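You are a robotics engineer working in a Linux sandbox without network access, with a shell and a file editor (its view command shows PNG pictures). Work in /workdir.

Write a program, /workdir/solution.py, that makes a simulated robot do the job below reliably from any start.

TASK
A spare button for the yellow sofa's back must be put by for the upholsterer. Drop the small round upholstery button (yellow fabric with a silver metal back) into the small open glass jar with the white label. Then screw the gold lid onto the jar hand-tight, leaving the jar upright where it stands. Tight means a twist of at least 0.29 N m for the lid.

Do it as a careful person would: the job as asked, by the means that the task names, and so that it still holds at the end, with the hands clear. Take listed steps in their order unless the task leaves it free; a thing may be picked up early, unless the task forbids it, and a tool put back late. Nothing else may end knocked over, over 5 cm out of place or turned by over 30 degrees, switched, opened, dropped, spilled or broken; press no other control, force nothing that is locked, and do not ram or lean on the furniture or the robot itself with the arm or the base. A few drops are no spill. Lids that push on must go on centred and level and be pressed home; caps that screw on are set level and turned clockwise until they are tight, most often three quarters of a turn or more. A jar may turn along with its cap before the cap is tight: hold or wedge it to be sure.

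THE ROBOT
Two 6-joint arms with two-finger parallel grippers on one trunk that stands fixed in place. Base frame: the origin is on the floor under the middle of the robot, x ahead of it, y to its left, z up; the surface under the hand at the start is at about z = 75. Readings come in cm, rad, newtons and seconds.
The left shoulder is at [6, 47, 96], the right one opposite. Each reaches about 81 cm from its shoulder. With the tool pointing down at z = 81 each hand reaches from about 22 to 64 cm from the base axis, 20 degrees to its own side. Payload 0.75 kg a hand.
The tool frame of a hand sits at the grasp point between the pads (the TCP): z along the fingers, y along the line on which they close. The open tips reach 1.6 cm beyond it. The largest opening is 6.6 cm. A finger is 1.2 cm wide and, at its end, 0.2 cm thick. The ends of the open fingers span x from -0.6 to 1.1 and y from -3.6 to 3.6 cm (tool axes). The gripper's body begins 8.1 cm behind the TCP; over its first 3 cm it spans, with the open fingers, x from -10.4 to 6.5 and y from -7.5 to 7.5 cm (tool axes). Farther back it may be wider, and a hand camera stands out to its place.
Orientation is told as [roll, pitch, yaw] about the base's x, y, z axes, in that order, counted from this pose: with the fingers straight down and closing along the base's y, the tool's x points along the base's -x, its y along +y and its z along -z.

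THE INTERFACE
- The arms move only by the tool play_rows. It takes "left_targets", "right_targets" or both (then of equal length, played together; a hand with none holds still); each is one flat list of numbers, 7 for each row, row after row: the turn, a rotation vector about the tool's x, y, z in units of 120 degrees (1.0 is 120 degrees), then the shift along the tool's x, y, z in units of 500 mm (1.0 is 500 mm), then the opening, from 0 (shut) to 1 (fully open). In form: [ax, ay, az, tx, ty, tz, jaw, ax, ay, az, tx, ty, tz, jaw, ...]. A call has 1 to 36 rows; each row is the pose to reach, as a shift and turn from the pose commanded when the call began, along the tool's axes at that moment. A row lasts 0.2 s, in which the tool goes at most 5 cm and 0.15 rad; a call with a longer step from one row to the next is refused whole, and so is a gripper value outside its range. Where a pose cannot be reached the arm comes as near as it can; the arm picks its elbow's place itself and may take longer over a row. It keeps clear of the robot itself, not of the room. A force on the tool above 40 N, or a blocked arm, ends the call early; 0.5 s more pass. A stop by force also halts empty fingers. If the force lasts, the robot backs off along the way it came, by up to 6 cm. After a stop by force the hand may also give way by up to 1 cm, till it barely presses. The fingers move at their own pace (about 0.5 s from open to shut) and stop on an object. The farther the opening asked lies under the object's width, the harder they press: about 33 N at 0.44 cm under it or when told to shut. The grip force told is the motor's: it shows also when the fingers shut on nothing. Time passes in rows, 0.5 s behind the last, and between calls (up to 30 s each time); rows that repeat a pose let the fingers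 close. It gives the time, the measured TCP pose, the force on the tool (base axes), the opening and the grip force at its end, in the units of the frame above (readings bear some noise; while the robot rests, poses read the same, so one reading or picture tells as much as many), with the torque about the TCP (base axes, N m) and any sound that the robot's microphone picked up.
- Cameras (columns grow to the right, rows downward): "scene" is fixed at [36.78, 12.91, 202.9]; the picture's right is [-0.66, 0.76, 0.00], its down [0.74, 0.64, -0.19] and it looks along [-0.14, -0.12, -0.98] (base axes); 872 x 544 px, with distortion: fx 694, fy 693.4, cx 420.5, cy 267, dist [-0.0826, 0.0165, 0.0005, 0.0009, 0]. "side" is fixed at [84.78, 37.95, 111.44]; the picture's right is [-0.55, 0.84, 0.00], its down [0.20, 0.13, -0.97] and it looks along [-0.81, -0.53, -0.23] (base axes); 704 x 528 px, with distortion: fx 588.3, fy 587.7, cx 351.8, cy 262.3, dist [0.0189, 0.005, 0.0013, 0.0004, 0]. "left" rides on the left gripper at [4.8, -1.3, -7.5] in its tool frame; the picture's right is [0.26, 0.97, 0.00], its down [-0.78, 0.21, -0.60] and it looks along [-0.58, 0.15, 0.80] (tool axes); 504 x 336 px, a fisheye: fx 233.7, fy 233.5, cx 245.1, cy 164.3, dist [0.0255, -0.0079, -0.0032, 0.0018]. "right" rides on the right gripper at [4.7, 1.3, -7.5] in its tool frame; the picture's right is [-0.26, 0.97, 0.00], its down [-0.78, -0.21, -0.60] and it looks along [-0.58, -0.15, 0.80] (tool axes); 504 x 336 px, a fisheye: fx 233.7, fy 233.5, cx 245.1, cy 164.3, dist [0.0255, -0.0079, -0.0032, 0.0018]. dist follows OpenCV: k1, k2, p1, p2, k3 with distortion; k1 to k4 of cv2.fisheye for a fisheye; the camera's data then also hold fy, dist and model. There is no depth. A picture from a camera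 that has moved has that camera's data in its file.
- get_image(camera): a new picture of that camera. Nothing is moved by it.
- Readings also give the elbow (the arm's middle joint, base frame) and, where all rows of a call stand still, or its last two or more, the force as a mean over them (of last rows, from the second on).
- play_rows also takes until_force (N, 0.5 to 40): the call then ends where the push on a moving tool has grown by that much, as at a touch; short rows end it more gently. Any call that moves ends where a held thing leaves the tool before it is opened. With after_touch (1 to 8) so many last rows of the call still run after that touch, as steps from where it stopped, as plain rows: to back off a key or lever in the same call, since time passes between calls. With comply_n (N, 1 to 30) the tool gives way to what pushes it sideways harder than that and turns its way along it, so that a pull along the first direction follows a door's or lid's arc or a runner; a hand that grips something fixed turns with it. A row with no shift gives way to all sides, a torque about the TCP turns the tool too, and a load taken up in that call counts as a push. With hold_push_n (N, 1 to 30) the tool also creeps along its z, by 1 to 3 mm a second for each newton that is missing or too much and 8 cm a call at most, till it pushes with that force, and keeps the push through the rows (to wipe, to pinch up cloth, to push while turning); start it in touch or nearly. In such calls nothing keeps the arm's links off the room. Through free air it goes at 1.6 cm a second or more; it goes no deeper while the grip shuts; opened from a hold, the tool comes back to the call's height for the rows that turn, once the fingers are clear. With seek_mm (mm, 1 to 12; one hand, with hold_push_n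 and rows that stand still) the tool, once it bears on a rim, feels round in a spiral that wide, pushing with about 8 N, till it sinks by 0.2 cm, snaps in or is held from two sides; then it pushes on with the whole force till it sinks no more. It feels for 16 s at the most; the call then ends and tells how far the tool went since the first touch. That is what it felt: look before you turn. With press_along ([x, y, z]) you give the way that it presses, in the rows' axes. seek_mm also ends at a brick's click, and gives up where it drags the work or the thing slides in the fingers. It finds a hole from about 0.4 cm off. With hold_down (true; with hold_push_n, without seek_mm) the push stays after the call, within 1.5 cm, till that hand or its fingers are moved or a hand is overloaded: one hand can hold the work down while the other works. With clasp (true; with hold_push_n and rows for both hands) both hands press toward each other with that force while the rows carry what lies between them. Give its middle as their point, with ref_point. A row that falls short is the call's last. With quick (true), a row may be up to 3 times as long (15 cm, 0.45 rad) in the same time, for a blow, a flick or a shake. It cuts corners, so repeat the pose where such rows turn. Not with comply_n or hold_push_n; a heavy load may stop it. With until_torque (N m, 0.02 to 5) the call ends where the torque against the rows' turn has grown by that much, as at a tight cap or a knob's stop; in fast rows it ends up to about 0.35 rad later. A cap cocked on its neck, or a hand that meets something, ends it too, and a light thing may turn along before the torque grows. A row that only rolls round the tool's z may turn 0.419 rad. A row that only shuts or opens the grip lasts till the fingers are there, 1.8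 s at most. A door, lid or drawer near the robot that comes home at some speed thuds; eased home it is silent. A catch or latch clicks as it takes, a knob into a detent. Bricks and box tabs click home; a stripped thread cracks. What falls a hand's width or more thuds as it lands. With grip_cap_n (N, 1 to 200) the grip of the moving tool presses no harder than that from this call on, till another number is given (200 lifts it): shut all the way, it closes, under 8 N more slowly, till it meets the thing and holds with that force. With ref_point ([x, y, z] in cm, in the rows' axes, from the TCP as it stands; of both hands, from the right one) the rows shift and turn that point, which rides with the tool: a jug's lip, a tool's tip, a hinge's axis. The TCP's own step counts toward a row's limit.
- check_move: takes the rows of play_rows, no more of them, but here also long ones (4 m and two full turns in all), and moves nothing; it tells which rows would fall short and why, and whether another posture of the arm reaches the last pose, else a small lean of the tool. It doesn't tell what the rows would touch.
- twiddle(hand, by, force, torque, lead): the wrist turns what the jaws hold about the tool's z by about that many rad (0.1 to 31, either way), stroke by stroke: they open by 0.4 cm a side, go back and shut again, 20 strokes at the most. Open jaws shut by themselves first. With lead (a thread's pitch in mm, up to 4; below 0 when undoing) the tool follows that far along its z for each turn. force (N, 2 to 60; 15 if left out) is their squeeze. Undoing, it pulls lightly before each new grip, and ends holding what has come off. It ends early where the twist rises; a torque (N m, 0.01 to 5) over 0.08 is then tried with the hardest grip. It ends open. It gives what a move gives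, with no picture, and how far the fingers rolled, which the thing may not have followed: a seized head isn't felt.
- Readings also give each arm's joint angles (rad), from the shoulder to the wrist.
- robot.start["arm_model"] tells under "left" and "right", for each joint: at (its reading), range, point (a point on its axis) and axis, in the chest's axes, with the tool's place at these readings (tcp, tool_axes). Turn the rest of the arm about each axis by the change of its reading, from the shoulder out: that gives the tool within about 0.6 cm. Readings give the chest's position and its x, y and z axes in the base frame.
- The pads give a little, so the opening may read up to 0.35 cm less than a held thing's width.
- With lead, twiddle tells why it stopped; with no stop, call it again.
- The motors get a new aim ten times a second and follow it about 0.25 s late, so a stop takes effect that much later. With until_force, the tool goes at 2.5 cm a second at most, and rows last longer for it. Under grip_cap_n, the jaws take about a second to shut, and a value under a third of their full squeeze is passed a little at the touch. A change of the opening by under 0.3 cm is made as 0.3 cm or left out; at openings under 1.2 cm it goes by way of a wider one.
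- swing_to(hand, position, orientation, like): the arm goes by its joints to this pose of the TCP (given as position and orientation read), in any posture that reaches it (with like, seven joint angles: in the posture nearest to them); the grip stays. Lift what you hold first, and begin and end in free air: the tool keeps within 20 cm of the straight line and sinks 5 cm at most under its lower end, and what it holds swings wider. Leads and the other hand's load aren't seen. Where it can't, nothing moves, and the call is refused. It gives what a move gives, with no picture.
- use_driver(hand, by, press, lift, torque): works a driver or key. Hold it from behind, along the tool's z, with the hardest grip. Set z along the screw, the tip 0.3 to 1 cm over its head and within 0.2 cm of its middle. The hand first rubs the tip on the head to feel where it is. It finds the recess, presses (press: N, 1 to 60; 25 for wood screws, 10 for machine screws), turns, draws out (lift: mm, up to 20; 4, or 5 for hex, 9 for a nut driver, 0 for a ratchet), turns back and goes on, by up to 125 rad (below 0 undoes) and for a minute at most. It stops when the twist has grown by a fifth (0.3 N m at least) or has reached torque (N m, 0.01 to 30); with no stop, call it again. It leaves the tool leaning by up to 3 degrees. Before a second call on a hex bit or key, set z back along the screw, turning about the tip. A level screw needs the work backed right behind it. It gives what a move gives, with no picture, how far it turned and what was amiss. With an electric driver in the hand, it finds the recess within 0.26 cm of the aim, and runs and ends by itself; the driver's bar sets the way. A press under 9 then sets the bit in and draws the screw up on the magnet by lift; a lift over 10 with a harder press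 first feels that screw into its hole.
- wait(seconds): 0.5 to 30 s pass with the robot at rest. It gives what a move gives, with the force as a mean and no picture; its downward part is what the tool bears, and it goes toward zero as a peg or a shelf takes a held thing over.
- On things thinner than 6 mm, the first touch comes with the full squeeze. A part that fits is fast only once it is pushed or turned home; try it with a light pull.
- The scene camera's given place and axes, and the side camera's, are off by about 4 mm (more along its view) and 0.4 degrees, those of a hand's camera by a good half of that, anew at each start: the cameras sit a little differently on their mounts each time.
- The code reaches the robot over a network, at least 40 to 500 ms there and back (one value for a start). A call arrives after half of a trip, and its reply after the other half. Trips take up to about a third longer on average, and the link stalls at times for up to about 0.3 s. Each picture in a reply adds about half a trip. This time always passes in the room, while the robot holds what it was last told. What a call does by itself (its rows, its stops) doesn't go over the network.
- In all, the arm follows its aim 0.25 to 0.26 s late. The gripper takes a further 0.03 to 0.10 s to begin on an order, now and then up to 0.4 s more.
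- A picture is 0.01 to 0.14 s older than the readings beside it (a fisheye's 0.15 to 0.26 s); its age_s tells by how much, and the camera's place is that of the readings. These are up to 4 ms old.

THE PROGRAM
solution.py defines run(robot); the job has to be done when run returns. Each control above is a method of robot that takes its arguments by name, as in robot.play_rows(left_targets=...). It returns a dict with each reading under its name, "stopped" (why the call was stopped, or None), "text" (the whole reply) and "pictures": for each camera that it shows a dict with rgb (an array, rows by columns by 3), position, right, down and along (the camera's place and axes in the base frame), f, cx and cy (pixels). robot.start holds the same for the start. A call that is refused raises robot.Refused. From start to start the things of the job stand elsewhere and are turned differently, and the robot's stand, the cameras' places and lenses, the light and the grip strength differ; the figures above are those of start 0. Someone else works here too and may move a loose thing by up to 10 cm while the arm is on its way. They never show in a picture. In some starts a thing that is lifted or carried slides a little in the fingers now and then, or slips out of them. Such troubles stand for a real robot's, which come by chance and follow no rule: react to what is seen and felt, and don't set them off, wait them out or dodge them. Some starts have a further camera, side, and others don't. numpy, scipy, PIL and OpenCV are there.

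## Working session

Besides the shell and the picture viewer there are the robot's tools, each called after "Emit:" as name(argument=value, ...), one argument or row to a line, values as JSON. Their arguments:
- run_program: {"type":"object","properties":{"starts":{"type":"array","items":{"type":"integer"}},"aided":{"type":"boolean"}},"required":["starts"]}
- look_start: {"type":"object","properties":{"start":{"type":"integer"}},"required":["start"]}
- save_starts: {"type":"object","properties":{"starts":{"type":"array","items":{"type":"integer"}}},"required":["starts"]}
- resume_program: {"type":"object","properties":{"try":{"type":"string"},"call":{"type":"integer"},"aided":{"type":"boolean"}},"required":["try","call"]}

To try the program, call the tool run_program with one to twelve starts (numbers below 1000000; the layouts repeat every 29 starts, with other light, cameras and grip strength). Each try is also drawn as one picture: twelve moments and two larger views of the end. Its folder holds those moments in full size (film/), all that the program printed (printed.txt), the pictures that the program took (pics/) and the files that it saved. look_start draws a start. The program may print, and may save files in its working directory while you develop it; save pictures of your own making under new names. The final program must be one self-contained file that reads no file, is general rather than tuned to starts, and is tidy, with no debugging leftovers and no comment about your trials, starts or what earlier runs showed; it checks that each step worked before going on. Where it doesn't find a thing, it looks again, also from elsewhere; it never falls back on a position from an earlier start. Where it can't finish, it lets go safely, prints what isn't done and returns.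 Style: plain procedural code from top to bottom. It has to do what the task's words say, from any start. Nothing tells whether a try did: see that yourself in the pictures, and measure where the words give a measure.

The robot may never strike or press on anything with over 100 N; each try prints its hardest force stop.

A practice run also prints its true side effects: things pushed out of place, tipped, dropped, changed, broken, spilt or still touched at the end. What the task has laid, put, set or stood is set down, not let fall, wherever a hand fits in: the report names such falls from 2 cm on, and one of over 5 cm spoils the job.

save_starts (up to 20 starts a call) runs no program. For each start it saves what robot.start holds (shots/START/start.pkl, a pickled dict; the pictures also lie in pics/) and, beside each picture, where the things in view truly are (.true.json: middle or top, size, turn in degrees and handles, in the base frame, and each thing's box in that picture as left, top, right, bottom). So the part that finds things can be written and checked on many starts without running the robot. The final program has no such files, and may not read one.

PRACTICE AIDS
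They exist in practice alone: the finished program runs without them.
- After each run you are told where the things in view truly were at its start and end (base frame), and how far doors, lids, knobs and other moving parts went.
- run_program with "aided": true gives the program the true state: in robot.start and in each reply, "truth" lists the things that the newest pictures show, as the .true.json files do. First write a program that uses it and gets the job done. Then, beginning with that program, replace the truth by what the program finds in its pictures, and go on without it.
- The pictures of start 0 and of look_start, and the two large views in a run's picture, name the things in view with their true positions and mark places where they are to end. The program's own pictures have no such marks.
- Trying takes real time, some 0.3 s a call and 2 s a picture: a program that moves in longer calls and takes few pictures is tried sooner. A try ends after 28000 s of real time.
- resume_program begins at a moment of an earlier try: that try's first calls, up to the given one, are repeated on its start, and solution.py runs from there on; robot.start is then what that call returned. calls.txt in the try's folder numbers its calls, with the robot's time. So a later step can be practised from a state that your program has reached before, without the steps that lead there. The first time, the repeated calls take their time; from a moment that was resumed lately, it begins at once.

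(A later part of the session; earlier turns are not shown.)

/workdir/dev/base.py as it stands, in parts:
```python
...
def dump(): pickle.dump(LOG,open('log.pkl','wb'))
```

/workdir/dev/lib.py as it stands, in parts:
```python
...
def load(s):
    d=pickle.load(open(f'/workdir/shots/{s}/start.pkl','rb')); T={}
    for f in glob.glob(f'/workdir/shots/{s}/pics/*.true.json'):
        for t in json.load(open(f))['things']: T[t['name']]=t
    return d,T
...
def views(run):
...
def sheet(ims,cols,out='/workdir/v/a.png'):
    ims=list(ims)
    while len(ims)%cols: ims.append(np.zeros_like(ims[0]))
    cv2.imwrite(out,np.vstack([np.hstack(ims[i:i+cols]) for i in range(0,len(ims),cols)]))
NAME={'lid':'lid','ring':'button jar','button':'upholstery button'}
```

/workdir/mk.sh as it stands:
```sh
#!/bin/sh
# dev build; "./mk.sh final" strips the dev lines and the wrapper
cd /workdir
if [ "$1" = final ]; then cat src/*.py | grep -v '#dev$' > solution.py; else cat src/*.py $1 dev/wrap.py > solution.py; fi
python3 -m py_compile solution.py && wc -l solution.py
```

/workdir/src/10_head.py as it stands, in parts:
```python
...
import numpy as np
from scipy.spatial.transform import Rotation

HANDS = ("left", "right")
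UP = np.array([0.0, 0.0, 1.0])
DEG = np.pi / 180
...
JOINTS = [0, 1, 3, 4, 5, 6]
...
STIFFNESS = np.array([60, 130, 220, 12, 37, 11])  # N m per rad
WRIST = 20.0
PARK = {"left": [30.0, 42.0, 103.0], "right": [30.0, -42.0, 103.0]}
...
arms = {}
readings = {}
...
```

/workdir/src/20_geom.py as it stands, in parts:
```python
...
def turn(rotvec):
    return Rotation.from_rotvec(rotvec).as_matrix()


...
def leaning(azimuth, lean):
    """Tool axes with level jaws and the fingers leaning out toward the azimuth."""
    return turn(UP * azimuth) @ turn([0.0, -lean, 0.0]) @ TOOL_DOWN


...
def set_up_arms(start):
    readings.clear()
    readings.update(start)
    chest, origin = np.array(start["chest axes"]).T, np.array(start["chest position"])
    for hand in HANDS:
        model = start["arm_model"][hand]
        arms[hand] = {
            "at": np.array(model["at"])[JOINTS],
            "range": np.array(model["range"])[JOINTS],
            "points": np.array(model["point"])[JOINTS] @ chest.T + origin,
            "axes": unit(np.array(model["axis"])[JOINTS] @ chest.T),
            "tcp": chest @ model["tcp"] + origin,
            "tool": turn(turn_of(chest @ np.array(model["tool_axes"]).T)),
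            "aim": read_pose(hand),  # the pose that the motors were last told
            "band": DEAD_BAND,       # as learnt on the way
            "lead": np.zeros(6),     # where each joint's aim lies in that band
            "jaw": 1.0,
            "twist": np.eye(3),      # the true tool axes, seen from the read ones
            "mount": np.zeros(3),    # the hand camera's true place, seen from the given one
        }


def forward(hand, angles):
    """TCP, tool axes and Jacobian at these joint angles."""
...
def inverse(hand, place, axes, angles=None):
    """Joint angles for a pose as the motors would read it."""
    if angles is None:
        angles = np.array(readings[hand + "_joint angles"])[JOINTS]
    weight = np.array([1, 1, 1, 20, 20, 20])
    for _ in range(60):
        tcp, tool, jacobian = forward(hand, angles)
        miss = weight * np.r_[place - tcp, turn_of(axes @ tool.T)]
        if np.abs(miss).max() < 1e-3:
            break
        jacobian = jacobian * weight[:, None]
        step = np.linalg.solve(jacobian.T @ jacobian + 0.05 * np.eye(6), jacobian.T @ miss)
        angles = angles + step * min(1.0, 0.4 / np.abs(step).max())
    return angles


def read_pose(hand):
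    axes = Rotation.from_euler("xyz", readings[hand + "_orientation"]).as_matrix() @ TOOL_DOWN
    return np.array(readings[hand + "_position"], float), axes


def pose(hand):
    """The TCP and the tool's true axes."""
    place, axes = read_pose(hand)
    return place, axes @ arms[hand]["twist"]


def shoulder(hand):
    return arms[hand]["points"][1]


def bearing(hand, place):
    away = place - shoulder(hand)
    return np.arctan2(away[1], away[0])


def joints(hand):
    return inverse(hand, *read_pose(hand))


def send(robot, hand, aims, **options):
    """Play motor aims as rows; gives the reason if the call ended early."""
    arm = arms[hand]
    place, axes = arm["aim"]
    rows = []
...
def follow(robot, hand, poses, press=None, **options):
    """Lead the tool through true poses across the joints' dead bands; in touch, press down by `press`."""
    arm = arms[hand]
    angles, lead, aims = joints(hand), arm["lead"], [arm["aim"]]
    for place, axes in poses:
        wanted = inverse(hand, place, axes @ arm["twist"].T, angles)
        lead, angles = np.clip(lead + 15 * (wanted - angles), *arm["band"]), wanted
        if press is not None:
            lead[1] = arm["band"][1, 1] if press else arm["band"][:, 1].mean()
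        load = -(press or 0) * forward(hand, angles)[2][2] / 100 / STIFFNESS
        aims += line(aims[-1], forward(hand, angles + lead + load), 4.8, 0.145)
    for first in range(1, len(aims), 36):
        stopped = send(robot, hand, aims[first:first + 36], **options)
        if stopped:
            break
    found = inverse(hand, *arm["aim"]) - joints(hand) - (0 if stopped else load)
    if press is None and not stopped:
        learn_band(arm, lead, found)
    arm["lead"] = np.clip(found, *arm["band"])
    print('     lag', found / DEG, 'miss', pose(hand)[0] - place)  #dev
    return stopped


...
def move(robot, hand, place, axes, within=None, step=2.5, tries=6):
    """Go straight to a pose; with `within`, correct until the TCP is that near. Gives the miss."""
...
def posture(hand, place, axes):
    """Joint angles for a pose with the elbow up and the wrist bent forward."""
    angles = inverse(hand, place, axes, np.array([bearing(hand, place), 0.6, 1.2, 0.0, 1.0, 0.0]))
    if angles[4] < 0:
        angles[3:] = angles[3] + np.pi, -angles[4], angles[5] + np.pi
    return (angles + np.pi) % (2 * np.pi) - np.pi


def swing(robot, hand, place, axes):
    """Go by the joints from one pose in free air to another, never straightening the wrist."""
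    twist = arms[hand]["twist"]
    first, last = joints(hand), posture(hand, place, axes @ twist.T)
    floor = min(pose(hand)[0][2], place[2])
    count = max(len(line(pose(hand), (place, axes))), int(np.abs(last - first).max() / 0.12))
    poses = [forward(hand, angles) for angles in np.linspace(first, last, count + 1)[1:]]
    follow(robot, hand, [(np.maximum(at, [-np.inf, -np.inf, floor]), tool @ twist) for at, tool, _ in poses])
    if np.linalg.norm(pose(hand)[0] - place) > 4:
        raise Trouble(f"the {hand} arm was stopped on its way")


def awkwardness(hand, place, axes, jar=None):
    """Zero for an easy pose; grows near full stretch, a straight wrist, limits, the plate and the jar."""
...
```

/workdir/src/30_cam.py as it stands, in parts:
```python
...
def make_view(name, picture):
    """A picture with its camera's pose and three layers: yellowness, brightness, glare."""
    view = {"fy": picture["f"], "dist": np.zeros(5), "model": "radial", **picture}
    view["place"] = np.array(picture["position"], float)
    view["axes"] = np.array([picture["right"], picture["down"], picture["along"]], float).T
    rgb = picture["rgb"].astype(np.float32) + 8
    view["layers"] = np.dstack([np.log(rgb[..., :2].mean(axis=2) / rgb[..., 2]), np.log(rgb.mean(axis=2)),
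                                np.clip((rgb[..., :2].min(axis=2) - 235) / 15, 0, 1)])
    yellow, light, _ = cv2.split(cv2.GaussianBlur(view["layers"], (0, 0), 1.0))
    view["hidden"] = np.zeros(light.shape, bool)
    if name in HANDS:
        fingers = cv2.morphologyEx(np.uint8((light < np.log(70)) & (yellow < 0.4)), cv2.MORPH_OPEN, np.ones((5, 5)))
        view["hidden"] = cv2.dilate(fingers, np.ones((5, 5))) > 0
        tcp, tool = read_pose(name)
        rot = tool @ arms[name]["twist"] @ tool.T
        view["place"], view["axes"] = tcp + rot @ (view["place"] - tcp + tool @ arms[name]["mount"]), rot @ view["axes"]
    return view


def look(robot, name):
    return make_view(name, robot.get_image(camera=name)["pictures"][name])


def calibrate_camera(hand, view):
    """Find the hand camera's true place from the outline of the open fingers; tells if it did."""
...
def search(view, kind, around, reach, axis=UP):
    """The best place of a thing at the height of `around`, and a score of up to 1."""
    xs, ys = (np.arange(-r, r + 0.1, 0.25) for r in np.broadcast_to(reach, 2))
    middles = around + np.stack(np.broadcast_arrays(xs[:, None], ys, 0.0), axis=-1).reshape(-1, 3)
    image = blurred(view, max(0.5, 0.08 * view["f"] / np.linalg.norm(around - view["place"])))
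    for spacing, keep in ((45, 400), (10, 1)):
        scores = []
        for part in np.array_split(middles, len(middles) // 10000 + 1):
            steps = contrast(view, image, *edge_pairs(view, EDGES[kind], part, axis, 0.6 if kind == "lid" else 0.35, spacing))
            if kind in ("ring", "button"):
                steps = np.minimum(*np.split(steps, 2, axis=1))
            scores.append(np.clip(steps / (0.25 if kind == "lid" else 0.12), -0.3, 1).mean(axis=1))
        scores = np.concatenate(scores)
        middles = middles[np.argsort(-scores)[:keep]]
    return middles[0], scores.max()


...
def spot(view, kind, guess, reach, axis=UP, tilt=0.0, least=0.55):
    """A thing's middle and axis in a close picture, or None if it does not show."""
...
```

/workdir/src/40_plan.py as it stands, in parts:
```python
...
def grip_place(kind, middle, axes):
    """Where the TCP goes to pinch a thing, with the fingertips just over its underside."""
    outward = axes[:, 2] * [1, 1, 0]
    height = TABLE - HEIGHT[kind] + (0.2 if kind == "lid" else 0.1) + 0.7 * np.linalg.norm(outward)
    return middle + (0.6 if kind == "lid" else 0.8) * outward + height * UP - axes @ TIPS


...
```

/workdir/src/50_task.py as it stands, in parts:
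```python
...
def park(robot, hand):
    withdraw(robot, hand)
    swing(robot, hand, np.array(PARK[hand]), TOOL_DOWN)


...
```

```bash
cd /workdir && python3 show.py 013_start15 62 165 | grep -v 'pic' | cut -c1-175
```

```text
#63 r1 p[39.21 -11.96 76.73] F-5,-9,6 T0.21 w5.66 g33 l[40.0 -11.9 75.8]y-90t0
#64 r5 p[39.0 -12.19 78.16] F8,10,-9 T0.28 w5.66 g33 l[39.7 -12.2 77.1]y-90t1
#65 r9 p[36.25 -12.15 92.14] F2,-1,-8 T0.22 w5.66 g32 l[37.0 -12.4 91.1]y-91t1
#66 r20 p[46.48 0.62 92.13] F-23,-19,-4 T-0.26 w5.66 g33 l[46.4 -0.1 90.0]y9t8
#67 r3 p[46.51 0.52 89.39] F24,21,-0 T0.23 w5.66 g33 l[46.3 -0.1 87.2]y9t8
#69 r3 p[48.27 1.0 88.34] F-23,-18,-1 T-0.18 w5.66 g32 l[47.8 0.0 85.5]y8t9
#71 r4 p[46.43 3.15 87.3] F26,24,-1 T0.19 w5.66 g33 u[45.9 1.9 76.2]y57t0 l[46.2 2.3 85.1]y8t8
#73 r3 p[46.73 2.83 87.22] F26,24,-0 T0.13 w5.66 g33 l[46.5 2.1 85.0]y9t7
#74 r3 p[46.57 2.72 87.97] F-3,-2,-3 T-0.12 w5.66 g33 l[46.4 2.0 85.8]y9t8
#75 r3 p[46.81 2.84 87.78] F-2,-2,3 T0.02 w5.66 g33 l[46.6 2.1 85.6]y9t8
#76 r3 p[46.67 2.83 87.16] F25,22,1 T0.25 w5.66 g33 l[46.5 2.1 84.9]y9t8
#77 r3 p[46.57 2.88 87.1] F16,14,-2 T0.05 w5.66 g33 l[46.4 2.1 84.9]y9t8
#78 r3 p[46.77 2.84 87.37] F-8,-5,-5 T-0.21 w5.66 g33 l[46.6 2.1 85.2]y9t8
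#79 r3 p[46.75 2.88 87.5] F-8,-5,-5 T-0.27 w5.66 g33 l[46.6 2.1 85.3]y9t7
#80 r3 p[46.72 2.82 87.17] F22,19,-1 T0.13 w5.66 g33 j[46.3 1.6 79.6]y77t0 l[46.5 2.1 85.0]y8t7
#83 r9 p[46.62 2.98 86.99] F-16,-15,3 T-0.27 w5.66 g33 l[46.4 2.3 84.8]y9t9
#84 r3 p[46.58 2.99 86.89] F12,12,15 T-0.11 w5.66 g32 l[46.4 2.2 84.8]y9t10
!seat 2.32 [0. 0.6 5.1]
#87 r5 p[46.66 2.6 90.52] F-21,-18,-3 T-0.16 w5.66 g33 u[45.9 1.9 76.3]y57t0 j[46.3 1.5 79.7]y77t0 l[46.5 1.7 88.3]y8t11
#89 r3 p[46.93 3.09 90.87] F-23,-20,2 T-0.07 w5.66 g33 u[45.9 1.8 76.3]y57t0 l[46.5 1.9 88.5]y8t10
#91 r3 p[47.28 3.53 92.48] F10,8,1 T0.22 w5.66 g32 l[46.8 2.3 90.0]y8t8 stopped in row 3 (right hand): the force on the tool passed its limit at 40 N 
#93 r6 p[46.85 3.22 90.23] F20,19,-3 T0.16 w5.66 g33 l[46.8 2.5 88.9]y8t9 stopped in row 3 (right hand): the force on the tool passed its limit at 40 N 
#94 r4 p[46.8 3.08 91.26] F15,13,-1 T0.18 w5.66 g32 l[46.5 2.0 89.2]y8t10 stopped in row 4 (right hand): the force on the tool passed its limit at 40 N 
#95 r5 p[46.11 2.39 91.97] F-29,-27,-6 T-0.19 w5.66 g33 u[45.9 1.8 76.2]y57t0 l[45.6 1.1 89.6]y7t13 stopped in row 4 (right hand): the force on the tool passed its limit at 40
#96 r6 p[45.98 2.38 91.8] F0,-0,-2 T0.17 w5.66 g34 l[45.5 1.1 89.6]y7t13 stopped in row 4 (right hand): the force on the tool passed its limit at 40 N 
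#97 r6 p[45.68 2.1 91.36] F-2,-3,-2 T0.17 w5.66 g33 l[45.3 0.9 89.4]y7t14 stopped in row 3 (right hand): the force on the tool passed its limit at 40 N 
#98 r6 p[46.03 2.36 91.64] F-12,-12,-5 T0.13 w5.66 g33 l[45.6 1.1 89.5]y7t13 stopped in row 5 (right hand): the force on the tool passed its limit at 40 N 
#99 r6 p[45.95 2.31 91.78] F-24,-23,-7 T0.12 w5.66 g32 l[45.6 1.1 89.6]y7t13 stopped in row 4 (right hand): the force on the tool passed its limit at 40 N 
#100 r6 p[46.26 2.52 92.19] F-8,-7,0 T-0.13 w5.66 g33 l[45.7 1.2 89.7]y7t12 stopped in row 3 (right hand): the force on the tool passed its limit at 40 N 
#103 r34 p[46.77 3.18 88.65] F-19,-16,-1 T0.01 w5.66 g33 j[46.3 1.5 79.6]y77t0 l[46.5 2.2 86.4]y8t11
#104 r3 p[46.59 2.77 86.82] F-1,1,2 T-0.22 w5.66 g34 u[45.9 1.8 76.3]y57t0 j[46.2 1.5 79.7]y77t0 l[46.3 1.8 84.7]y8t13
!seat 0.83 [0.1 0.1 4.9]
#107 r28 p[46.32 2.33 85.48] F-11,-22,3 T0.2 w5.65 g33 u[45.9 1.8 76.3]y56t3 j[46.4 1.7 79.8]y77t3 l[46.4 1.9 84.2]y-75t3
#109 r1 p[46.28 2.23 85.54] F-5,-10,-6 T0.05 w5.63 g32 u[45.9 1.7 76.4]y56t3 j[46.3 1.6 79.8]y77t3 l[46.4 1.8 84.2]y-75t3
#110 r1 p[46.22 2.44 85.77] F5,6,-3 T0.0 u[45.8 1.7 76.4]y56t3
#111 r5 p[45.94 2.63 88.85] F1,2,-8 T0.07
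#112 r17 p[46.32 2.36 89.08] F-23,-20,-3 T-0.23 u[45.8 1.7 76.3]y57t2 j[46.3 1.5 79.7]y77t2 l[46.3 1.7 84.2]y-75t2
#114 r5 p[46.33 2.31 86.64] F10,8,3 T0.17 u[45.8 1.7 76.3]y56t2
#115 r3 p[46.39 2.64 85.92] F15,13,2 T0.22 u[45.8 1.7 76.3]y57t2
#116 r4 p[46.42 2.57 87.4] F-1,1,-7 T-0.06 l[46.3 1.6 84.2]y-75t2
#117 r3 p[46.56 2.76 87.43] F-23,-21,-1 T-0.2
#118 r3 p[46.53 2.73 87.17] F-22,-20,-1 T-0.1
#119 r3 p[46.56 2.73 87.12] F-17,-16,1 T-0.01
#120 r3 p[46.44 2.62 86.4] F7,6,4 T0.1
#121 r3 p[46.69 2.69 86.68] F-15,-13,-4 T-0.2
#122 r1 p[46.56 2.79 86.74] F21,19,4 T0.18 w5.58 g33 u[46.0 1.7 76.3]y57t2 j[46.4 1.5 79.7]y77t2 l[46.4 1.7 84.2]y-75t2
#123 r28 p[46.54 2.38 85.76] F-12,-23,5 T0.22 w5.6 g33 u[46.0 1.7 76.4]y56t3 j[46.4 1.6 79.8]y76t3 l[46.4 1.9 84.2]y-157t3
#125 r1 p[46.5 2.32 85.83] F-9,-14,-1 T0.07 w5.6 g33 u[45.9 1.6 76.4]y56t4 j[46.3 1.5 79.8]y76t4 l[46.4 1.8 84.2]y-157t4
#126 r1 p[46.49 2.33 85.89] F-4,-6,-2 T-0.02
#127 r5 p[46.31 2.3 88.2] F1,-0,-8 T0.15 u[45.9 1.5 76.4]y56t4 l[46.4 1.7 84.2]y-157t4
#128 r16 p[46.35 2.48 89.04] F-23,-20,-2 T-0.22 u[45.9 1.5 76.4]y56t3 j[46.3 1.5 79.8]y76t3 l[46.4 1.7 84.2]y-157t3
#130 r5 p[46.3 2.35 87.14] F5,4,4 T0.19 j[46.3 1.4 79.8]y76t3 l[46.3 1.6 84.2]y-157t3
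#131 r3 p[46.29 2.37 85.5] F15,12,2 T0.19 l[46.3 1.6 84.1]y-157t3
#132 r5 p[46.53 2.48 87.39] F25,22,-1 T0.21 u[45.9 1.5 76.3]y56t3
#133 r3 p[46.51 2.67 87.22] F-21,-20,-2 T-0.1
#134 r3 p[46.18 2.56 86.49] F-10,-9,0 T-0.09
#135 r3 p[46.52 2.56 86.95] F-23,-20,0 T-0.16
#136 r3 p[46.2 2.47 85.9] F10,10,3 T0.17 u[45.9 1.5 76.3]y56t2 j[46.3 1.4 79.7]y76t2 l[46.3 1.6 84.1]y-157t2
#137 r4 p[46.09 2.33 85.67] F-6,-6,-2 T-0.03
#138 r1 p[46.33 2.19 85.84] F2,1,0 T0.17 w5.58 g33 u[45.8 1.5 76.4]y56t1 j[46.2 1.2 79.8]y76t1 l[46.2 1.3 84.2]y-158t1
#139 r28 p[46.12 1.79 84.7] F-10,-21,4 T0.18 w5.54 g32 u[45.8 1.5 76.3]y54t1 j[46.1 1.3 79.7]y74t1 l[46.1 1.4 84.0]y122t2
#141 r1 p[46.12 1.76 84.74] F-3,-6,-1 T0.06 w5.54 g31 l[46.1 1.4 84.0]y122t1
#142 r1 p[46.01 1.89 84.96] F-7,-10,-4 T0.08 u[45.7 1.5 76.3]y54t1 j[46.1 1.2 79.7]y74t1 l[46.1 1.3 84.0]y122t1
#143 r5 p[45.66 1.78 87.01] F0,-1,-8 T0.11
#144 r16 p[46.39 2.48 89.21] F-22,-19,-1 T-0.17 u[45.8 1.5 76.3]y54t1
#146 r5 p[46.14 2.31 85.9] F6,6,-1 T0.16
#147 r4 p[46.53 2.69 86.98] F9,8,-4 T0.06
#148 r3 p[46.58 2.5 86.56] F22,20,-2 T0.09 l[46.1 1.2 84.0]y122t1
#149 r3 p[46.34 2.52 86.68] F-18,-17,-2 T-0.25
#150 r3 p[46.54 2.63 86.84] F8,8,3 T0.22
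#151 r1 p[46.44 2.74 86.85] F-1,-1,4 T0.09 w5.49 g33 u[45.9 1.5 76.3]y55t1 j[46.3 1.3 79.7]y75t1 l[46.3 1.3 84.0]y121t1
#152 r28 p[47.5 1.37 86.21] F8,9,3 T-0.06 w5.41 g31 u[46.2 -0.3 76.5]y42t10 j[46.5 -0.3 80.0]y57t10 l[46.8 0.3 84.2]y58t10 stopped in row 23 (left hand): the held thing left t
#154 r2 p[47.44 1.39 86.12] F-11,-15,17 T0.12 w5.41 g30 u[46.2 -0.2 76.5]y42t9 j[46.5 -0.3 80.0]y57t9 l[46.7 0.3 84.2]y58t10
#155 l1 p[46.86 4.33 79.36] F-11,6,3 T0.27 u[46.1 -0.2 76.5]y42t10 j[46.5 -0.3 80.0]y57t10
#156 l12 p[47.06 2.3 80.06] F-12,16,9 T-0.79 u[46.2 -0.2 76.5]y43t10 l[46.7 0.4 84.2]y58t10
#157 l1 p[47.35 2.62 79.66] F-16,19,7 T-0.14 w4.94 g32 u[46.5 -0.6 76.5]y44t11 j[46.8 -0.8 80.0]y57t11 l[47.1 -0.1 84.2]y58t11
#158 l1 p[47.64 3.33 79.3] F11,-5,-2 T-0.4 u[46.7 -0.9 76.5]y44t12 j[47.0 -1.2 80.0]y56t12 l[47.4 -0.4 84.2]y58t12
#159 l7 p[48.08 2.16 80.04] F-17,12,8 T-0.39 u[46.7 -0.8 76.5]y44t12 j[47.0 -1.1 80.0]y56t12
#160 l1 p[48.19 2.63 79.39] F-14,14,5 T-0.37 w0.0 g25 u[47.4 -1.5 76.5]y44t14 j[47.6 -1.9 80.1]y55t14 l[48.0 -1.0 84.2]y57t14
#161 l1 p[48.31 2.71 79.37] F-2,0,1 T0.04 u[47.2 -1.3 76.5]y44t14 j[47.4 -1.8 80.1]y56t14 l[47.9 -0.9 84.2]y58t14
#162 l12 p[48.69 1.43 80.05] F6,-4,-1 T0.16 j[47.4 -1.7 80.1]y56t14 l[47.9 -0.8 84.2]y58t14 stopped in row 12 (left hand): the force on the tool passed its limit at 40 N 
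#163 l1 p[48.87 1.85 79.79] F-3,4,0 T0.08 w0.0 g26 u[47.1 -2.0 76.6]y46t20 j[47.2 -2.4 80.3]y57t20 l[48.0 -1.2 84.3]y59t20
#164 l1 p[48.99 1.95 79.79] F-3,2,0 T0.07 u[46.7 -1.8 76.6]y50t21 j[46.8 -2.2 80.3]y57t21 l[47.7 -0.9 84.3]y59t21
#165 l12 p[48.8 -1.32 81.39] F-8,5,1 T0.31 u[46.1 -8.2 76.9]y-176t11 j[47.2 -6.6 80.0]y-159t11 l[47.7 -6.0 84.2]y-157t11 stopped in row 12 (right hand): the held thing left th
```

```bash
cd /workdir && cat > t15.py <<'E'
exec(open('dev/lib.py').read())
run,h,a,b=sys.argv[1],sys.argv[2],int(sys.argv[3]),int(sys.argv[4])
L=pickle.load(open(f'/workdir/runs/{run}/log.pkl','rb')); set_up_arms(L[0][2]); T={}
print(arms[h]['points'],arms[h]['range']/DEG)
for i,(name,kw,r,rd,ar) in enumerate(L):
    T.update({x['name']:x for x in r.get('truth',[])})
    if a<=i<=b and h+'_targets' in kw:
        readings.update(r); p,R=read_pose(h); q=np.array(r[h+'_joint angles'])
        aim=L[i+1][4][h]['aim']
        print(i,q[JOINTS]/DEG,'st %.1f'%np.linalg.norm(p-20*R[:,2]-shoulder(h)),'aim st %.1f'%np.linalg.norm(aim[0]-20*aim[1][:,2]-shoulder(h)),'lean %.1f'%(np.arccos(-R[2,2])/DEG),'lid-tcp',np.array(T['lid']['centre'])-p,T['lid'].get('tilt'),'fk',forward(h,q[JOINTS])[0]-p)
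E
python3 t15.py 013_start15 right 63 104
```

```text
[[  6.   -47.01  91.19]
 [  6.   -47.01  95.99]
 [ 13.08 -38.36 124.46]
 [ 25.73 -22.9  123.42]
 [ 32.06 -15.18 122.9 ]
 [ 31.96 -15.25 112.43]] [[-175.  175.]
 [-104.   70.]
 [   2.  178.]
 [-175.  175.]
 [-105.  126.]
 [-175.  175.]]
63 [ 55.58  34.89 106.11 -53.51  28.3  102.5 ] st 41.0 aim st 40.9 lean 30.5 lid-tcp [ 0.79  0.06 -0.93] 0 fk [-0.01 -0.08 -0.06]
64 [ 55.69  32.6  106.4  -50.02  30.02  98.61] st 40.8 aim st 40.7 lean 30.2 lid-tcp [ 0.7  -0.01 -1.06] 1 fk [ 0.03 -0.02 -0.  ]
65 [ 59.01  13.98 104.28 -32.6   47.5   79.58] st 41.7 aim st 41.8 lean 29.9 lid-tcp [ 0.75 -0.25 -1.04] 1 fk [-0.04  0.03  0.01]
66 [ 41.08  53.51  35.98  28.42  78.5  -60.5 ] st 59.2 aim st 59.1 lean 30.8 lid-tcp [-0.08 -0.72 -2.13] 8 fk [-0.01  0.02  0.01]
67 [ 41.02  54.09  39.99  28.88  74.83 -62.51] st 58.7 aim st 58.5 lean 30.5 lid-tcp [-0.21 -0.62 -2.19] 8 fk [-0.04  0.03  0.04]
69 [ 40.28  61.88  26.81  28.02  79.53 -60.39] st 60.0 aim st 60.0 lean 30.4 lid-tcp [-0.47 -1.   -2.84] 9 fk [ 0.05 -0.04 -0.02]
71 [ 42.97  62.62  27.39  27.79  77.29 -58.33] st 60.0 aim st 59.8 lean 30.4 lid-tcp [-0.23 -0.85 -2.2 ] 8 fk [ 0.04 -0.03 -0.04]
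73 [ 42.63  60.68  31.51  28.07  74.6  -60.39] st 59.6 aim st 59.5 lean 30.7 lid-tcp [-0.23 -0.73 -2.22] 7 fk [ 0.01 -0.01 -0.05]
74 [ 42.63  59.82  31.8   28.19  75.17 -60.1 ] st 59.6 aim st 59.5 lean 30.9 lid-tcp [-0.17 -0.72 -2.17] 8 fk [ 0.01  0.03 -0.04]
75 [ 42.63  61.02  29.68  27.9   75.92 -59.82] st 59.8 aim st 59.6 lean 30.7 lid-tcp [-0.21 -0.74 -2.18] 8 fk [-0.02  0.03  0.  ]
76 [ 42.63  61.02  31.    28.3   75.   -60.1 ] st 59.7 aim st 59.5 lean 30.8 lid-tcp [-0.17 -0.73 -2.26] 8 fk [-0.01  0.03 -0.05]
77 [ 42.69  60.91  31.28  28.3   74.89 -60.22] st 59.7 aim st 59.5 lean 30.8 lid-tcp [-0.17 -0.78 -2.2 ] 8 fk [ 0.02 -0.   -0.03]
78 [ 42.63  60.68  31.23  28.02  74.89 -60.28] st 59.7 aim st 59.5 lean 30.6 lid-tcp [-0.17 -0.74 -2.17] 8 fk [-0.03 -0.03 -0.05]
79 [ 42.63  60.62  31.11  28.3   74.89 -60.39] st 59.7 aim st 59.5 lean 31.0 lid-tcp [-0.15 -0.78 -2.2 ] 7 fk [-0.04  0.02 -0.  ]
80 [ 42.63  60.1   32.72  28.3   73.8  -60.28] st 59.5 aim st 59.5 lean 31.0 lid-tcp [-0.22 -0.72 -2.17] 7 fk [-0.02  0.    0.01]
83 [ 42.63  60.1   33.17  28.99  73.22 -61.42] st 59.5 aim st 59.4 lean 31.5 lid-tcp [-0.22 -0.68 -2.19] 9 fk [-0.    0.01  0.06]
84 [ 42.69  60.5   32.6   28.48  73.63 -61.19] st 59.5 aim st 59.4 lean 31.1 lid-tcp [-0.18 -0.79 -2.09] 10 fk [ 0.06 -0.07 -0.05]
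87 [ 42.63  60.91  24.52  27.1   81.02 -57.01] st 60.2 aim st 60.2 lean 30.3 lid-tcp [-0.16 -0.9  -2.22] 11 fk [-0.    0.04 -0.  ]
89 [ 42.63  63.03  20.11  27.5   82.22 -56.78] st 60.4 aim st 60.2 lean 31.2 lid-tcp [-0.43 -1.19 -2.37] 10 fk [-0.02 -0.01 -0.09]
91 [ 42.63  62.51  18.51  27.79  81.7  -56.32] st 60.5 aim st 60.5 lean 32.7 lid-tcp [-0.48 -1.23 -2.48] 8 fk [-0.   -0.01 -0.05]
93 [ 42.69  62.68  21.89  27.67  80.79 -56.72] st 60.3 aim st 60.3 lean 31.3 lid-tcp [-0.05 -0.72 -1.33] 9 fk [ 0.06 -0.03  0.01]
94 [ 42.69  62.8   19.6   27.39  82.79 -55.69] st 60.4 aim st 60.4 lean 31.1 lid-tcp [-0.3  -1.08 -2.06] 10 fk [ 0.04 -0.01  0.02]
95 [ 42.69  61.99  19.42  27.1   86.12 -53.69] st 60.4 aim st 60.4 lean 29.8 lid-tcp [-0.51 -1.29 -2.37] 13 fk [ 0.   -0.04 -0.  ]
96 [ 42.69  62.62  18.62  27.39  86.69 -53.51] st 60.5 aim st 60.5 lean 29.9 lid-tcp [-0.48 -1.28 -2.2 ] 13 fk [ 0.02 -0.01 -0.05]
97 [ 42.69  62.4   19.48  27.39  87.32 -53.11] st 60.4 aim st 60.4 lean 29.3 lid-tcp [-0.38 -1.2  -1.96] 14 fk [0.03 0.01 0.1 ]
98 [ 42.69  62.22  19.71  27.22  86.   -54.09] st 60.4 aim st 60.4 lean 29.8 lid-tcp [-0.43 -1.26 -2.14] 13 fk [ 0.03 -0.02 -0.07]
99 [ 42.69  62.22  19.42  27.22  86.4  -53.57] st 60.4 aim st 60.4 lean 29.8 lid-tcp [-0.35 -1.21 -2.18] 13 fk [ 0.05 -0.01 -0.07]
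100 [ 42.69  62.28  18.62  27.1   85.89 -54.2 ] st 60.4 aim st 60.4 lean 30.1 lid-tcp [-0.56 -1.32 -2.49] 12 fk [ 0.03 -0.01 -0.05]
103 [ 42.69  63.6   23.09  28.02  79.93 -57.41] st 60.3 aim st 60.4 lean 31.0 lid-tcp [-0.27 -0.98 -2.25] 11 fk [-0.01 -0.02 -0.04]
104 [ 42.8   63.71  25.78  27.1   78.72 -57.7 ] st 60.1 aim st 60.3 lean 29.4 lid-tcp [-0.29 -0.97 -2.12] 13 fk [ 0.01 -0.01 -0.01]
```

```bash
cd /workdir && cat > dev/obs.py <<'E'
# gathers camera observations (tool frame) with truth
exec(open('dev/lib.py').read())
import re
def gather(run):
    txt=open(f'runs/{run}/out.txt').read().split('\n'); V=views(run); out=[]; n=0
    for l in txt:
        m=re.match(r'  #(\d+)',l)
        if m: n=int(m[1])
        m=re.match(r'spot (\w+) \[(.*?)\] d \[.*?\] tilt \[(.*?)\] sc (\S+) seen (\S+)',l)
        if m and n in V:
            v=V[n]; h=v['name']; kind=m[1]
            if float(m[5])<0.8 or (kind=='lid' and v['ar'][h]['jaw']==0): continue
            mid=np.array(m[2].split(),float); t=np.array(m[3].split(),float)*DEG; ax=np.r_[t,np.sqrt(1-t@t)]
            tcp,tool=v['tcp']; tr=np.array(v['T'][NAME[kind]]['centre'],float)
            if kind=='ring': tr[2]+=3.17
            if kind=='lid': tr[2]=75.75
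            readings.update(v['rd']); q=joints(h)
            out.append(dict(n=n,h=h,kind=kind,p=tool.T@(mid-tcp),a=tool.T@ax if np.any(t) and kind!='button' else None,true=tr,q=q))
    return out,{h:dict(arms[h]) for h in HANDS}
if __name__=='__main__':
    D={r:gather(r) for r in sys.argv[1:]}
    pickle.dump(D,open('v/obs.pkl','wb'))
E
python3 dev/obs.py 013_start0 013_start3 013_start6 013_start8 013_start11 013_start15
cat > t16.py <<'E'
exec(open('dev/lib.py').read())
from scipy.optimize import least_squares
D=pickle.load(open('v/obs.pkl','rb'))
for run,(obs,ar) in D.items():
    arms.update(ar)
    for h in HANDS:
        O=[o for o in obs if o['h']==h]
        if len(O)<5: continue
        def res(x,prior=True):
            r=[]
            for o in O:
                tcp,tool,_=forward(h,o['q']+x[:6]*DEG); tool=tool@turn(x[6:9]*DEG)
                r.append(np.r_[(tcp+tool@o['p']-o['true'])/0.15, (tool@o['a'])[:2]/DEG/0.7 if o['a'] is not None else [0,0]])
            return np.r_[np.ravel(r),x[:6]/2,x[6:9]/0.4] if prior else np.array(r)*[.15,.15,.15,.7,.7]
        s=least_squares(res,np.zeros(9),loss='soft_l1')
        print(run,h,s.x)
        for o,r0,r in zip(O,res(s.x*0,False),res(s.x,False)): print('  ',o['n'],o['kind'][0],np.round(o['q']/DEG),r0,r)
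E
python3 t16.py | sed 's/  */ /g; s/\. / /g'
```

```text
013_start0 left [-0.11 -0.73 0.67 0.97 -0.66 -4.01 0.16 -0.47 0.07]
 6 b [ 43 21 110 18 41 -64.] [ 0.02 0.36 -0.36 0 0 ] [ 0.12 0.1 -0.05 0 0 ]
 8 b [ 42 24 112 21 36 -69.] [ 0.08 0.18 -0.4 0 0 ] [ 0.12 0.04 -0.06 0 0 ]
 14 b [ 42 30 110 22 33 -70.] [ 0.07 0.21 -0.19 0 0 ] [0.11 0.16 0.15 0 0 ]
 20 r [58 30 77 0 58 0.] [ 0.04 0.34 0.02 1.66 -1.66] [ 0.01 0.06 0.37 0.92 -0.71]
 22 r [56 34 76 1 57 -2.] [ 0.05 0.29 0.03 1.81 -2.69] [-0.03 0.12 0.39 1.1 -1.66]
 37 r [ 32 46 74 63 80 -119.] [-0.32 0.26 -0.61 2.63 -3.2 ] [ 0.04 -0.13 -0.05 0.07 -0.1 ]
 39 r [ 31 49 71 63 84 -116.] [-0.52 -0.11 -0.76 2.86 -2.92] [-0.17 -0.51 -0.13 0.34 0.37]
 41 r [ 31 49 71 64 84 -116.] [-0.52 -0.08 -0.77 2.89 -2.99] [-0.17 -0.47 -0.16 0.34 0.27]
 44 r [ 33 59 70 66 79 -123.] [ 0 -0.14 -0.54 2.76 -2.83] [ 0.09 -0.1 0.02 0.15 0.3 ]
013_start3 left [-0.11 0.2 -0.68 -0.55 1.43 0.61 -0.02 -0.07 -0.02]
 6 b [ 44 40 78 -12 39 26.] [-0.17 -0.37 0.07 0 0 ] [-0.05 0.05 0.1 0 0 ]
 8 b [ 44 44 76 -13 37 27.] [-0.11 -0.36 -0.03 0 0 ] [0.03 0.02 0 0 0 ]
 21 r [ 46 12 107 13 37 -28.] [ 0.01 -0.21 0.27 -0.03 0.51] [-0.04 0.03 0.28 0.56 -0.19]
 23 r [ 47 18 107 14 33 -28.] [ 0.02 -0.13 0.31 -0.1 -0.02] [-0 0.04 0.32 0.51 -0.69]
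 38 r [ 22 44 80 60 90 -129.] [ 0.25 -0.49 -0.45 -0.77 0.63] [-0.02 -0.16 -0.19 0.03 0.44]
 40 r [ 23 44 80 60 88 -129.] [ 0.18 -0.57 -0.48 -0.47 0.64] [-0.08 -0.25 -0.22 0.33 0.47]
 43 r [ 24 54 79 62 83 -137.] [ 0.3 -0.08 -0.37 -0.73 0.07] [ 0.2 0.15 -0.08 0.12 0.1 ]
013_start6 left [ 0.11 -0.13 0.1 -1.45 0.7 -1.18 -0.43 -0.5 0.04]
 6 b [ 53 23 106 -7 37 22.] [-0.24 -0.65 0.04 0 0 ] [-0.07 -0.15 0.06 0 0 ]
 15 b [ 48 35 85 14 51 -58.] [ 0.12 -0.44 -0.1 0 0 ] [ 0.16 0.04 -0.16 0 0 ]
 17 b [ 48 40 81 15 50 -58.] [-0.01 -0.36 -0.13 0 0 ] [ 0.04 0.1 -0.18 0 0 ]
 24 b [ 49 44 81 15 46 -58.] [-0.03 -0.07 0.15 0 0 ] [-0.04 0.32 0.12 0 0 ]
 30 r [68 21 92 -0 53 -0.] [-0.54 -0.62 0.52 4.42 -1.04] [-0.15 -0.13 0.51 2.54 -2.09]
013_start8 left [-0.3 -0.18 -0.15 0.65 0.71 2.16 0.44 -0.46 -0.06]
 6 b [ 31 14 130 62 35 -116.] [ 0.09 0.16 -0.53 0 0 ] [-0.02 -0.07 -0.21 0 0 ]
 8 b [ 32 21 127 68 33 -123.] [ 0.05 0.23 -0.48 0 0 ] [ 0.05 -0.01 -0.13 0 0 ]
 20 r [43 32 79 1 34 -0.] [ 0.07 0.04 -0.03 -1.23 -2.58] [-0.04 0.09 0.12 0.3 -0.91]
 22 r [44 40 71 -4 35 2.] [ 0.05 0.01 -0.07 -1.26 -2.33] [ 0.01 0.13 0.08 0.17 -0.66]
 36 r [ 21 57 54 67 77 -110.] [ 0.17 -0.14 -0.62 -2.4 -0.97] [ 0.03 -0.06 0 0.09 -0.37]
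 38 r [ 21 59 51 66 77 -107.] [ 0.12 -0.26 -0.69 -2.36 -0.69] [ 0 -0.18 -0.05 0.13 -0.09]
 41 r [ 23 69 46 68 73 -113.] [-0.2 -0.2 -0.6 -2.57 -0.09] [ 0.08 -0.06 0.03 -0.08 0.54]
013_start15 left [-0.4 -0.6 0.53 1.17 -0.72 -3.38 -0.08 -0.54 0.07]
 6 b [ 60 30 96 -26 36 56.] [-0.03 -0.1 -0.36 0 0 ] [ 0.07 -0.06 -0.12 0 0 ]
 8 b [ 59 34 98 -28 31 58.] [ 0.03 -0.09 -0.41 0 0 ] [ 0.09 -0.04 -0.15 0 0 ]
 15 b [ 58 38 96 -31 29 61.] [-0.21 -0.07 -0.28 0 0 ] [-0.15 0.02 -0.02 0 0 ]
 21 r [49 36 69 0 51 -0.] [-0.31 0.07 -0.11 2.05 -2.04] [-0.03 -0.02 0.29 0.78 -1.34]
 23 r [48 40 67 0 51 -1.] [-0.26 0.08 -0.16 1.17 -1.22] [-0.03 0.03 0.24 0.02 -0.39]
 36 r [ 27 47 74 72 66 -114.] [-0.81 0.15 -0.54 3.06 -2.28] [-0 0.12 0.01 0.18 -0.33]
 39 r [ 26 46 77 72 68 -113.] [-0.8 -0.15 -0.7 2.95 -1.95] [-0.02 -0.18 -0.07 0.06 0.06]
 42 r [ 28 56 74 77 64 -121.] [-0.43 -0.13 -0.54 2.86 -1.75] [ 0.04 0.11 0.01 -0.06 0.06]
```

```bash
cd /workdir && cat > t14.py <<'E'
exec(open('dev/lib.py').read())
ims=[]
V=views('013_start15')
for n in (62,68,72,82,113,124):
    v=V[n]; im=v['rgb'][...,::-1].copy()
    ims.append(cv2.resize(im,None,fx=1.3,fy=1.3)[::-1,::-1])
sheet(ims,2)
E
python3 t14.py; python3 show.py 013_start15 49 74 | grep pic
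```

```text
#51 pic right lid [38.82 -11.76 75.02] d [-1.68 0.99 -0.73] tilt [5.27 -4.48] sc 0.71 seen 0.76
#53 pic right lid [39.54 -12.18 75.4] d [-0.03 0.21 0.28] tilt [-1.2 0.19] sc 1.00 seen 0.89
#55 pic right lid [39.46 -12.18 75.37] d [0. -0.01 -0.] tilt [0.5 0.2] sc 0.97 seen 0.93
#62 pic right lid [39.41 -12.11 75.35] d [-0.08 0.05 -0.04] tilt [0. 0.] sc 0.74 seen 0.90
#68 pic right lid [46.66 0.73 87.84] d [0.19 -0.03 -0.16] tilt [1.93 -2.63] sc 0.54 seen 0.56 ring [48.4 1.23 82.62] d [1.9 0.48 -0.18] tilt [0. 0.] sc 0.09 seen 0.11
#70 pic right lid [48.69 1.22 86.86] d [0.27 0.01 0.07] tilt [-0.32 -2.] sc 0.45 seen 0.43 ring [46.74 3.41 82.85] d [-1.66 2.18 0.23] tilt [0. 0.] sc 0.11 seen 0.31
#72 pic right lid [46.66 3.26 85.75] d [-0.19 -0.11 -0.07] tilt [-0.56 0.14] sc 0.40 seen 0.43 ring [46.8 2.83 83.02] d [0.06 -0.58 0.17] tilt [0. 0.] sc 0.33 seen 0.45
```

View /workdir/v/a.png

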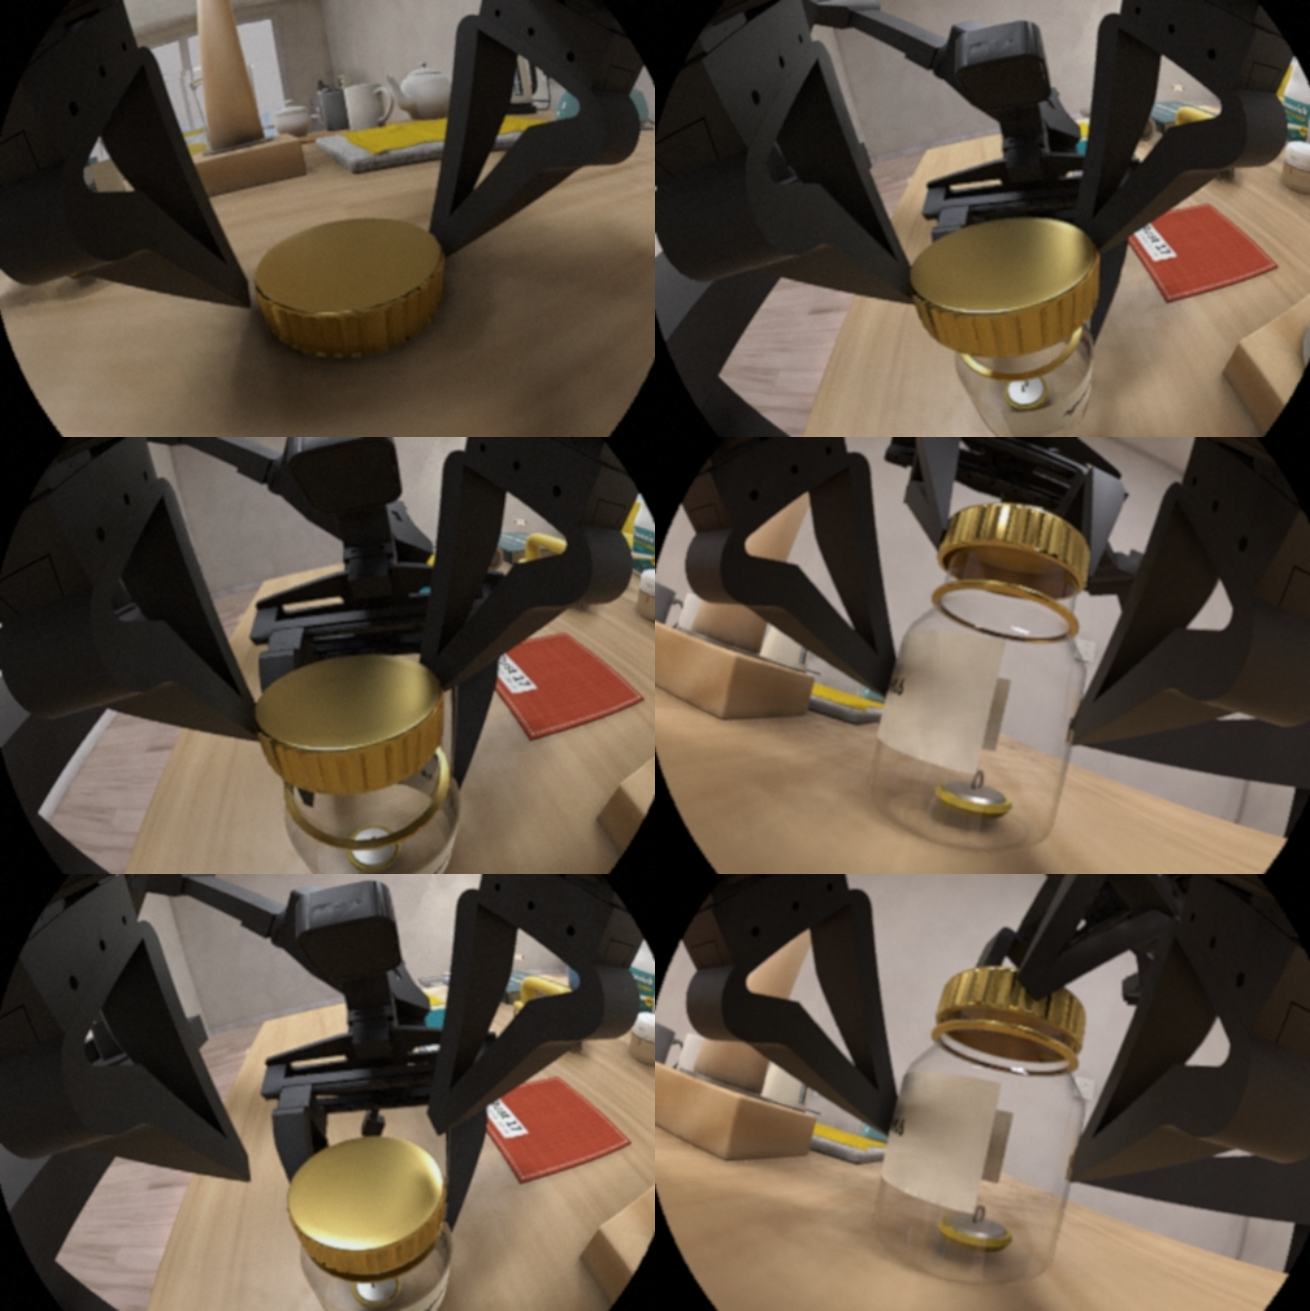

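```bash
cd /workdir && cp -r src src_v1 && python3 - <<'E'
import re
def sub(f,a,b):
    s=open(f).read(); assert a in s,(f,a); open(f,'w').write(s.replace(a,b))
sub('src/10_head.py','from scipy.spatial','from scipy.optimize import least_squares\nfrom scipy.spatial')
sub('src/10_head.py','WRIST = 20.0','OFFSET_SPREAD = np.array([0.4, 0.7, 0.7, 2.5, 2.5, 2.5]) * DEG\nWRIST = 20.0')
g='src/20_geom.py'
sub(g,'''            "twist": np.eye(3),      # the true tool axes, seen from the read ones
''','''            "offset": np.zeros(6),   # the true joint angles less the read ones
            "sightings": [],         # what the offsets are learnt from
''')
sub(g,'"""Joint angles for a pose as the motors would read it."""','"""Joint angles for a pose, near the given ones or the present ones."""')
sub(g,'''def pose(hand):
    """The TCP and the tool's true axes."""
    place, axes = read_pose(hand)
    return place, axes @ arms[hand]["twist"]
''','''def joints(hand):
    return inverse(hand, *read_pose(hand)) + arms[hand]["offset"]


def pose(hand):
    """The true TCP and tool axes."""
    return forward(hand, joints(hand))[:2]
''')
sub(g,'''def joints(hand):
    return inverse(hand, *read_pose(hand))


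''','')
sub(g,'inverse(hand, place, axes @ arm["twist"].T, angles)','inverse(hand, place, axes, angles)')
sub(g,'forward(hand, angles + lead + load)','forward(hand, angles - arm["offset"] + lead + load)')
sub(g,'inverse(hand, *arm["aim"]) - joints(hand)','inverse(hand, *arm["aim"]) + arm["offset"] - joints(hand)')
sub(g,'''    twist = arms[hand]["twist"]
    first, last = joints(hand), posture(hand, place, axes @ twist.T)''','''    first, last = joints(hand), posture(hand, place, axes)''')
sub(g,'tool @ twist) for','tool) for')
c='src/30_cam.py'
sub(c,'''        tcp, tool = read_pose(name)
        rot = tool @ arms[name]["twist"] @ tool.T
        view["place"], view["axes"] = tcp + rot @ (view["place"] - tcp + tool @ arms[name]["mount"]), rot @ view["axes"]
''','''        (read_tcp, read_tool), (tcp, tool) = read_pose(name), pose(name)
        view["place"] = tcp + tool @ ((view["place"] - read_tcp) @ read_tool + arms[name]["mount"])
        view["axes"] = tool @ read_tool.T @ view["axes"]
''')
sub(c,'''    """The best place of a thing at the height of `around`, and a score of up to 1."""
    xs, ys = (np.arange(-r, r + 0.1, 0.25) for r in np.broadcast_to(reach, 2))
    middles = around + np.stack(np.broadcast_arrays(xs[:, None], ys, 0.0), axis=-1).reshape(-1, 3)
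''','''    """The best place of a thing within `reach` along x, y and z, and a score of up to 1."""
    grid = np.meshgrid(*(np.arange(-r, r + 0.1, 0.25) for r in np.broadcast_to(reach, 3)))
    middles = around + np.stack(grid, axis=-1).reshape(-1, 3)
''')
E
cat > dev/e20.py <<'E'
def run(robot):
    set_up_arms(robot.start)
    for hand in HANDS:
        calibrate_camera(hand, make_view(hand, robot.start["pictures"][hand]))
    for hand in HANDS:
        park(robot, hand)
    view = look(robot, "scene")
    jar=np.array(_TRUTH['button jar']['centre'])+3.2*UP
    for hand in HANDS:
        n=0
        for lean,az,h in ((30,-60,4),(30,-30,4),(40,0,4),(30,30,4),(30,60,4),(15,40,7),(15,0,7),(15,-40,7),(50,-45,4),(50,45,4)):
            axes=leaning(bearing(hand,jar)+az*DEG,lean*DEG)
            place=grip_place("lid",jar+(h+1.5)*UP,axes)-2*axes[:,2]
            if np.linalg.norm(place-20*axes[:,2]-shoulder(hand))>58 or awkwardness(hand,place,axes)>15: continue
            swing(robot,hand,place,axes); move(robot,hand,place,axes)
            spot(look(robot,hand),'ring',jar,(3,3,2),tilt=0.05)
        park(robot,hand)
E
./mk.sh dev/e20.py
```

```text
782 solution.py
```

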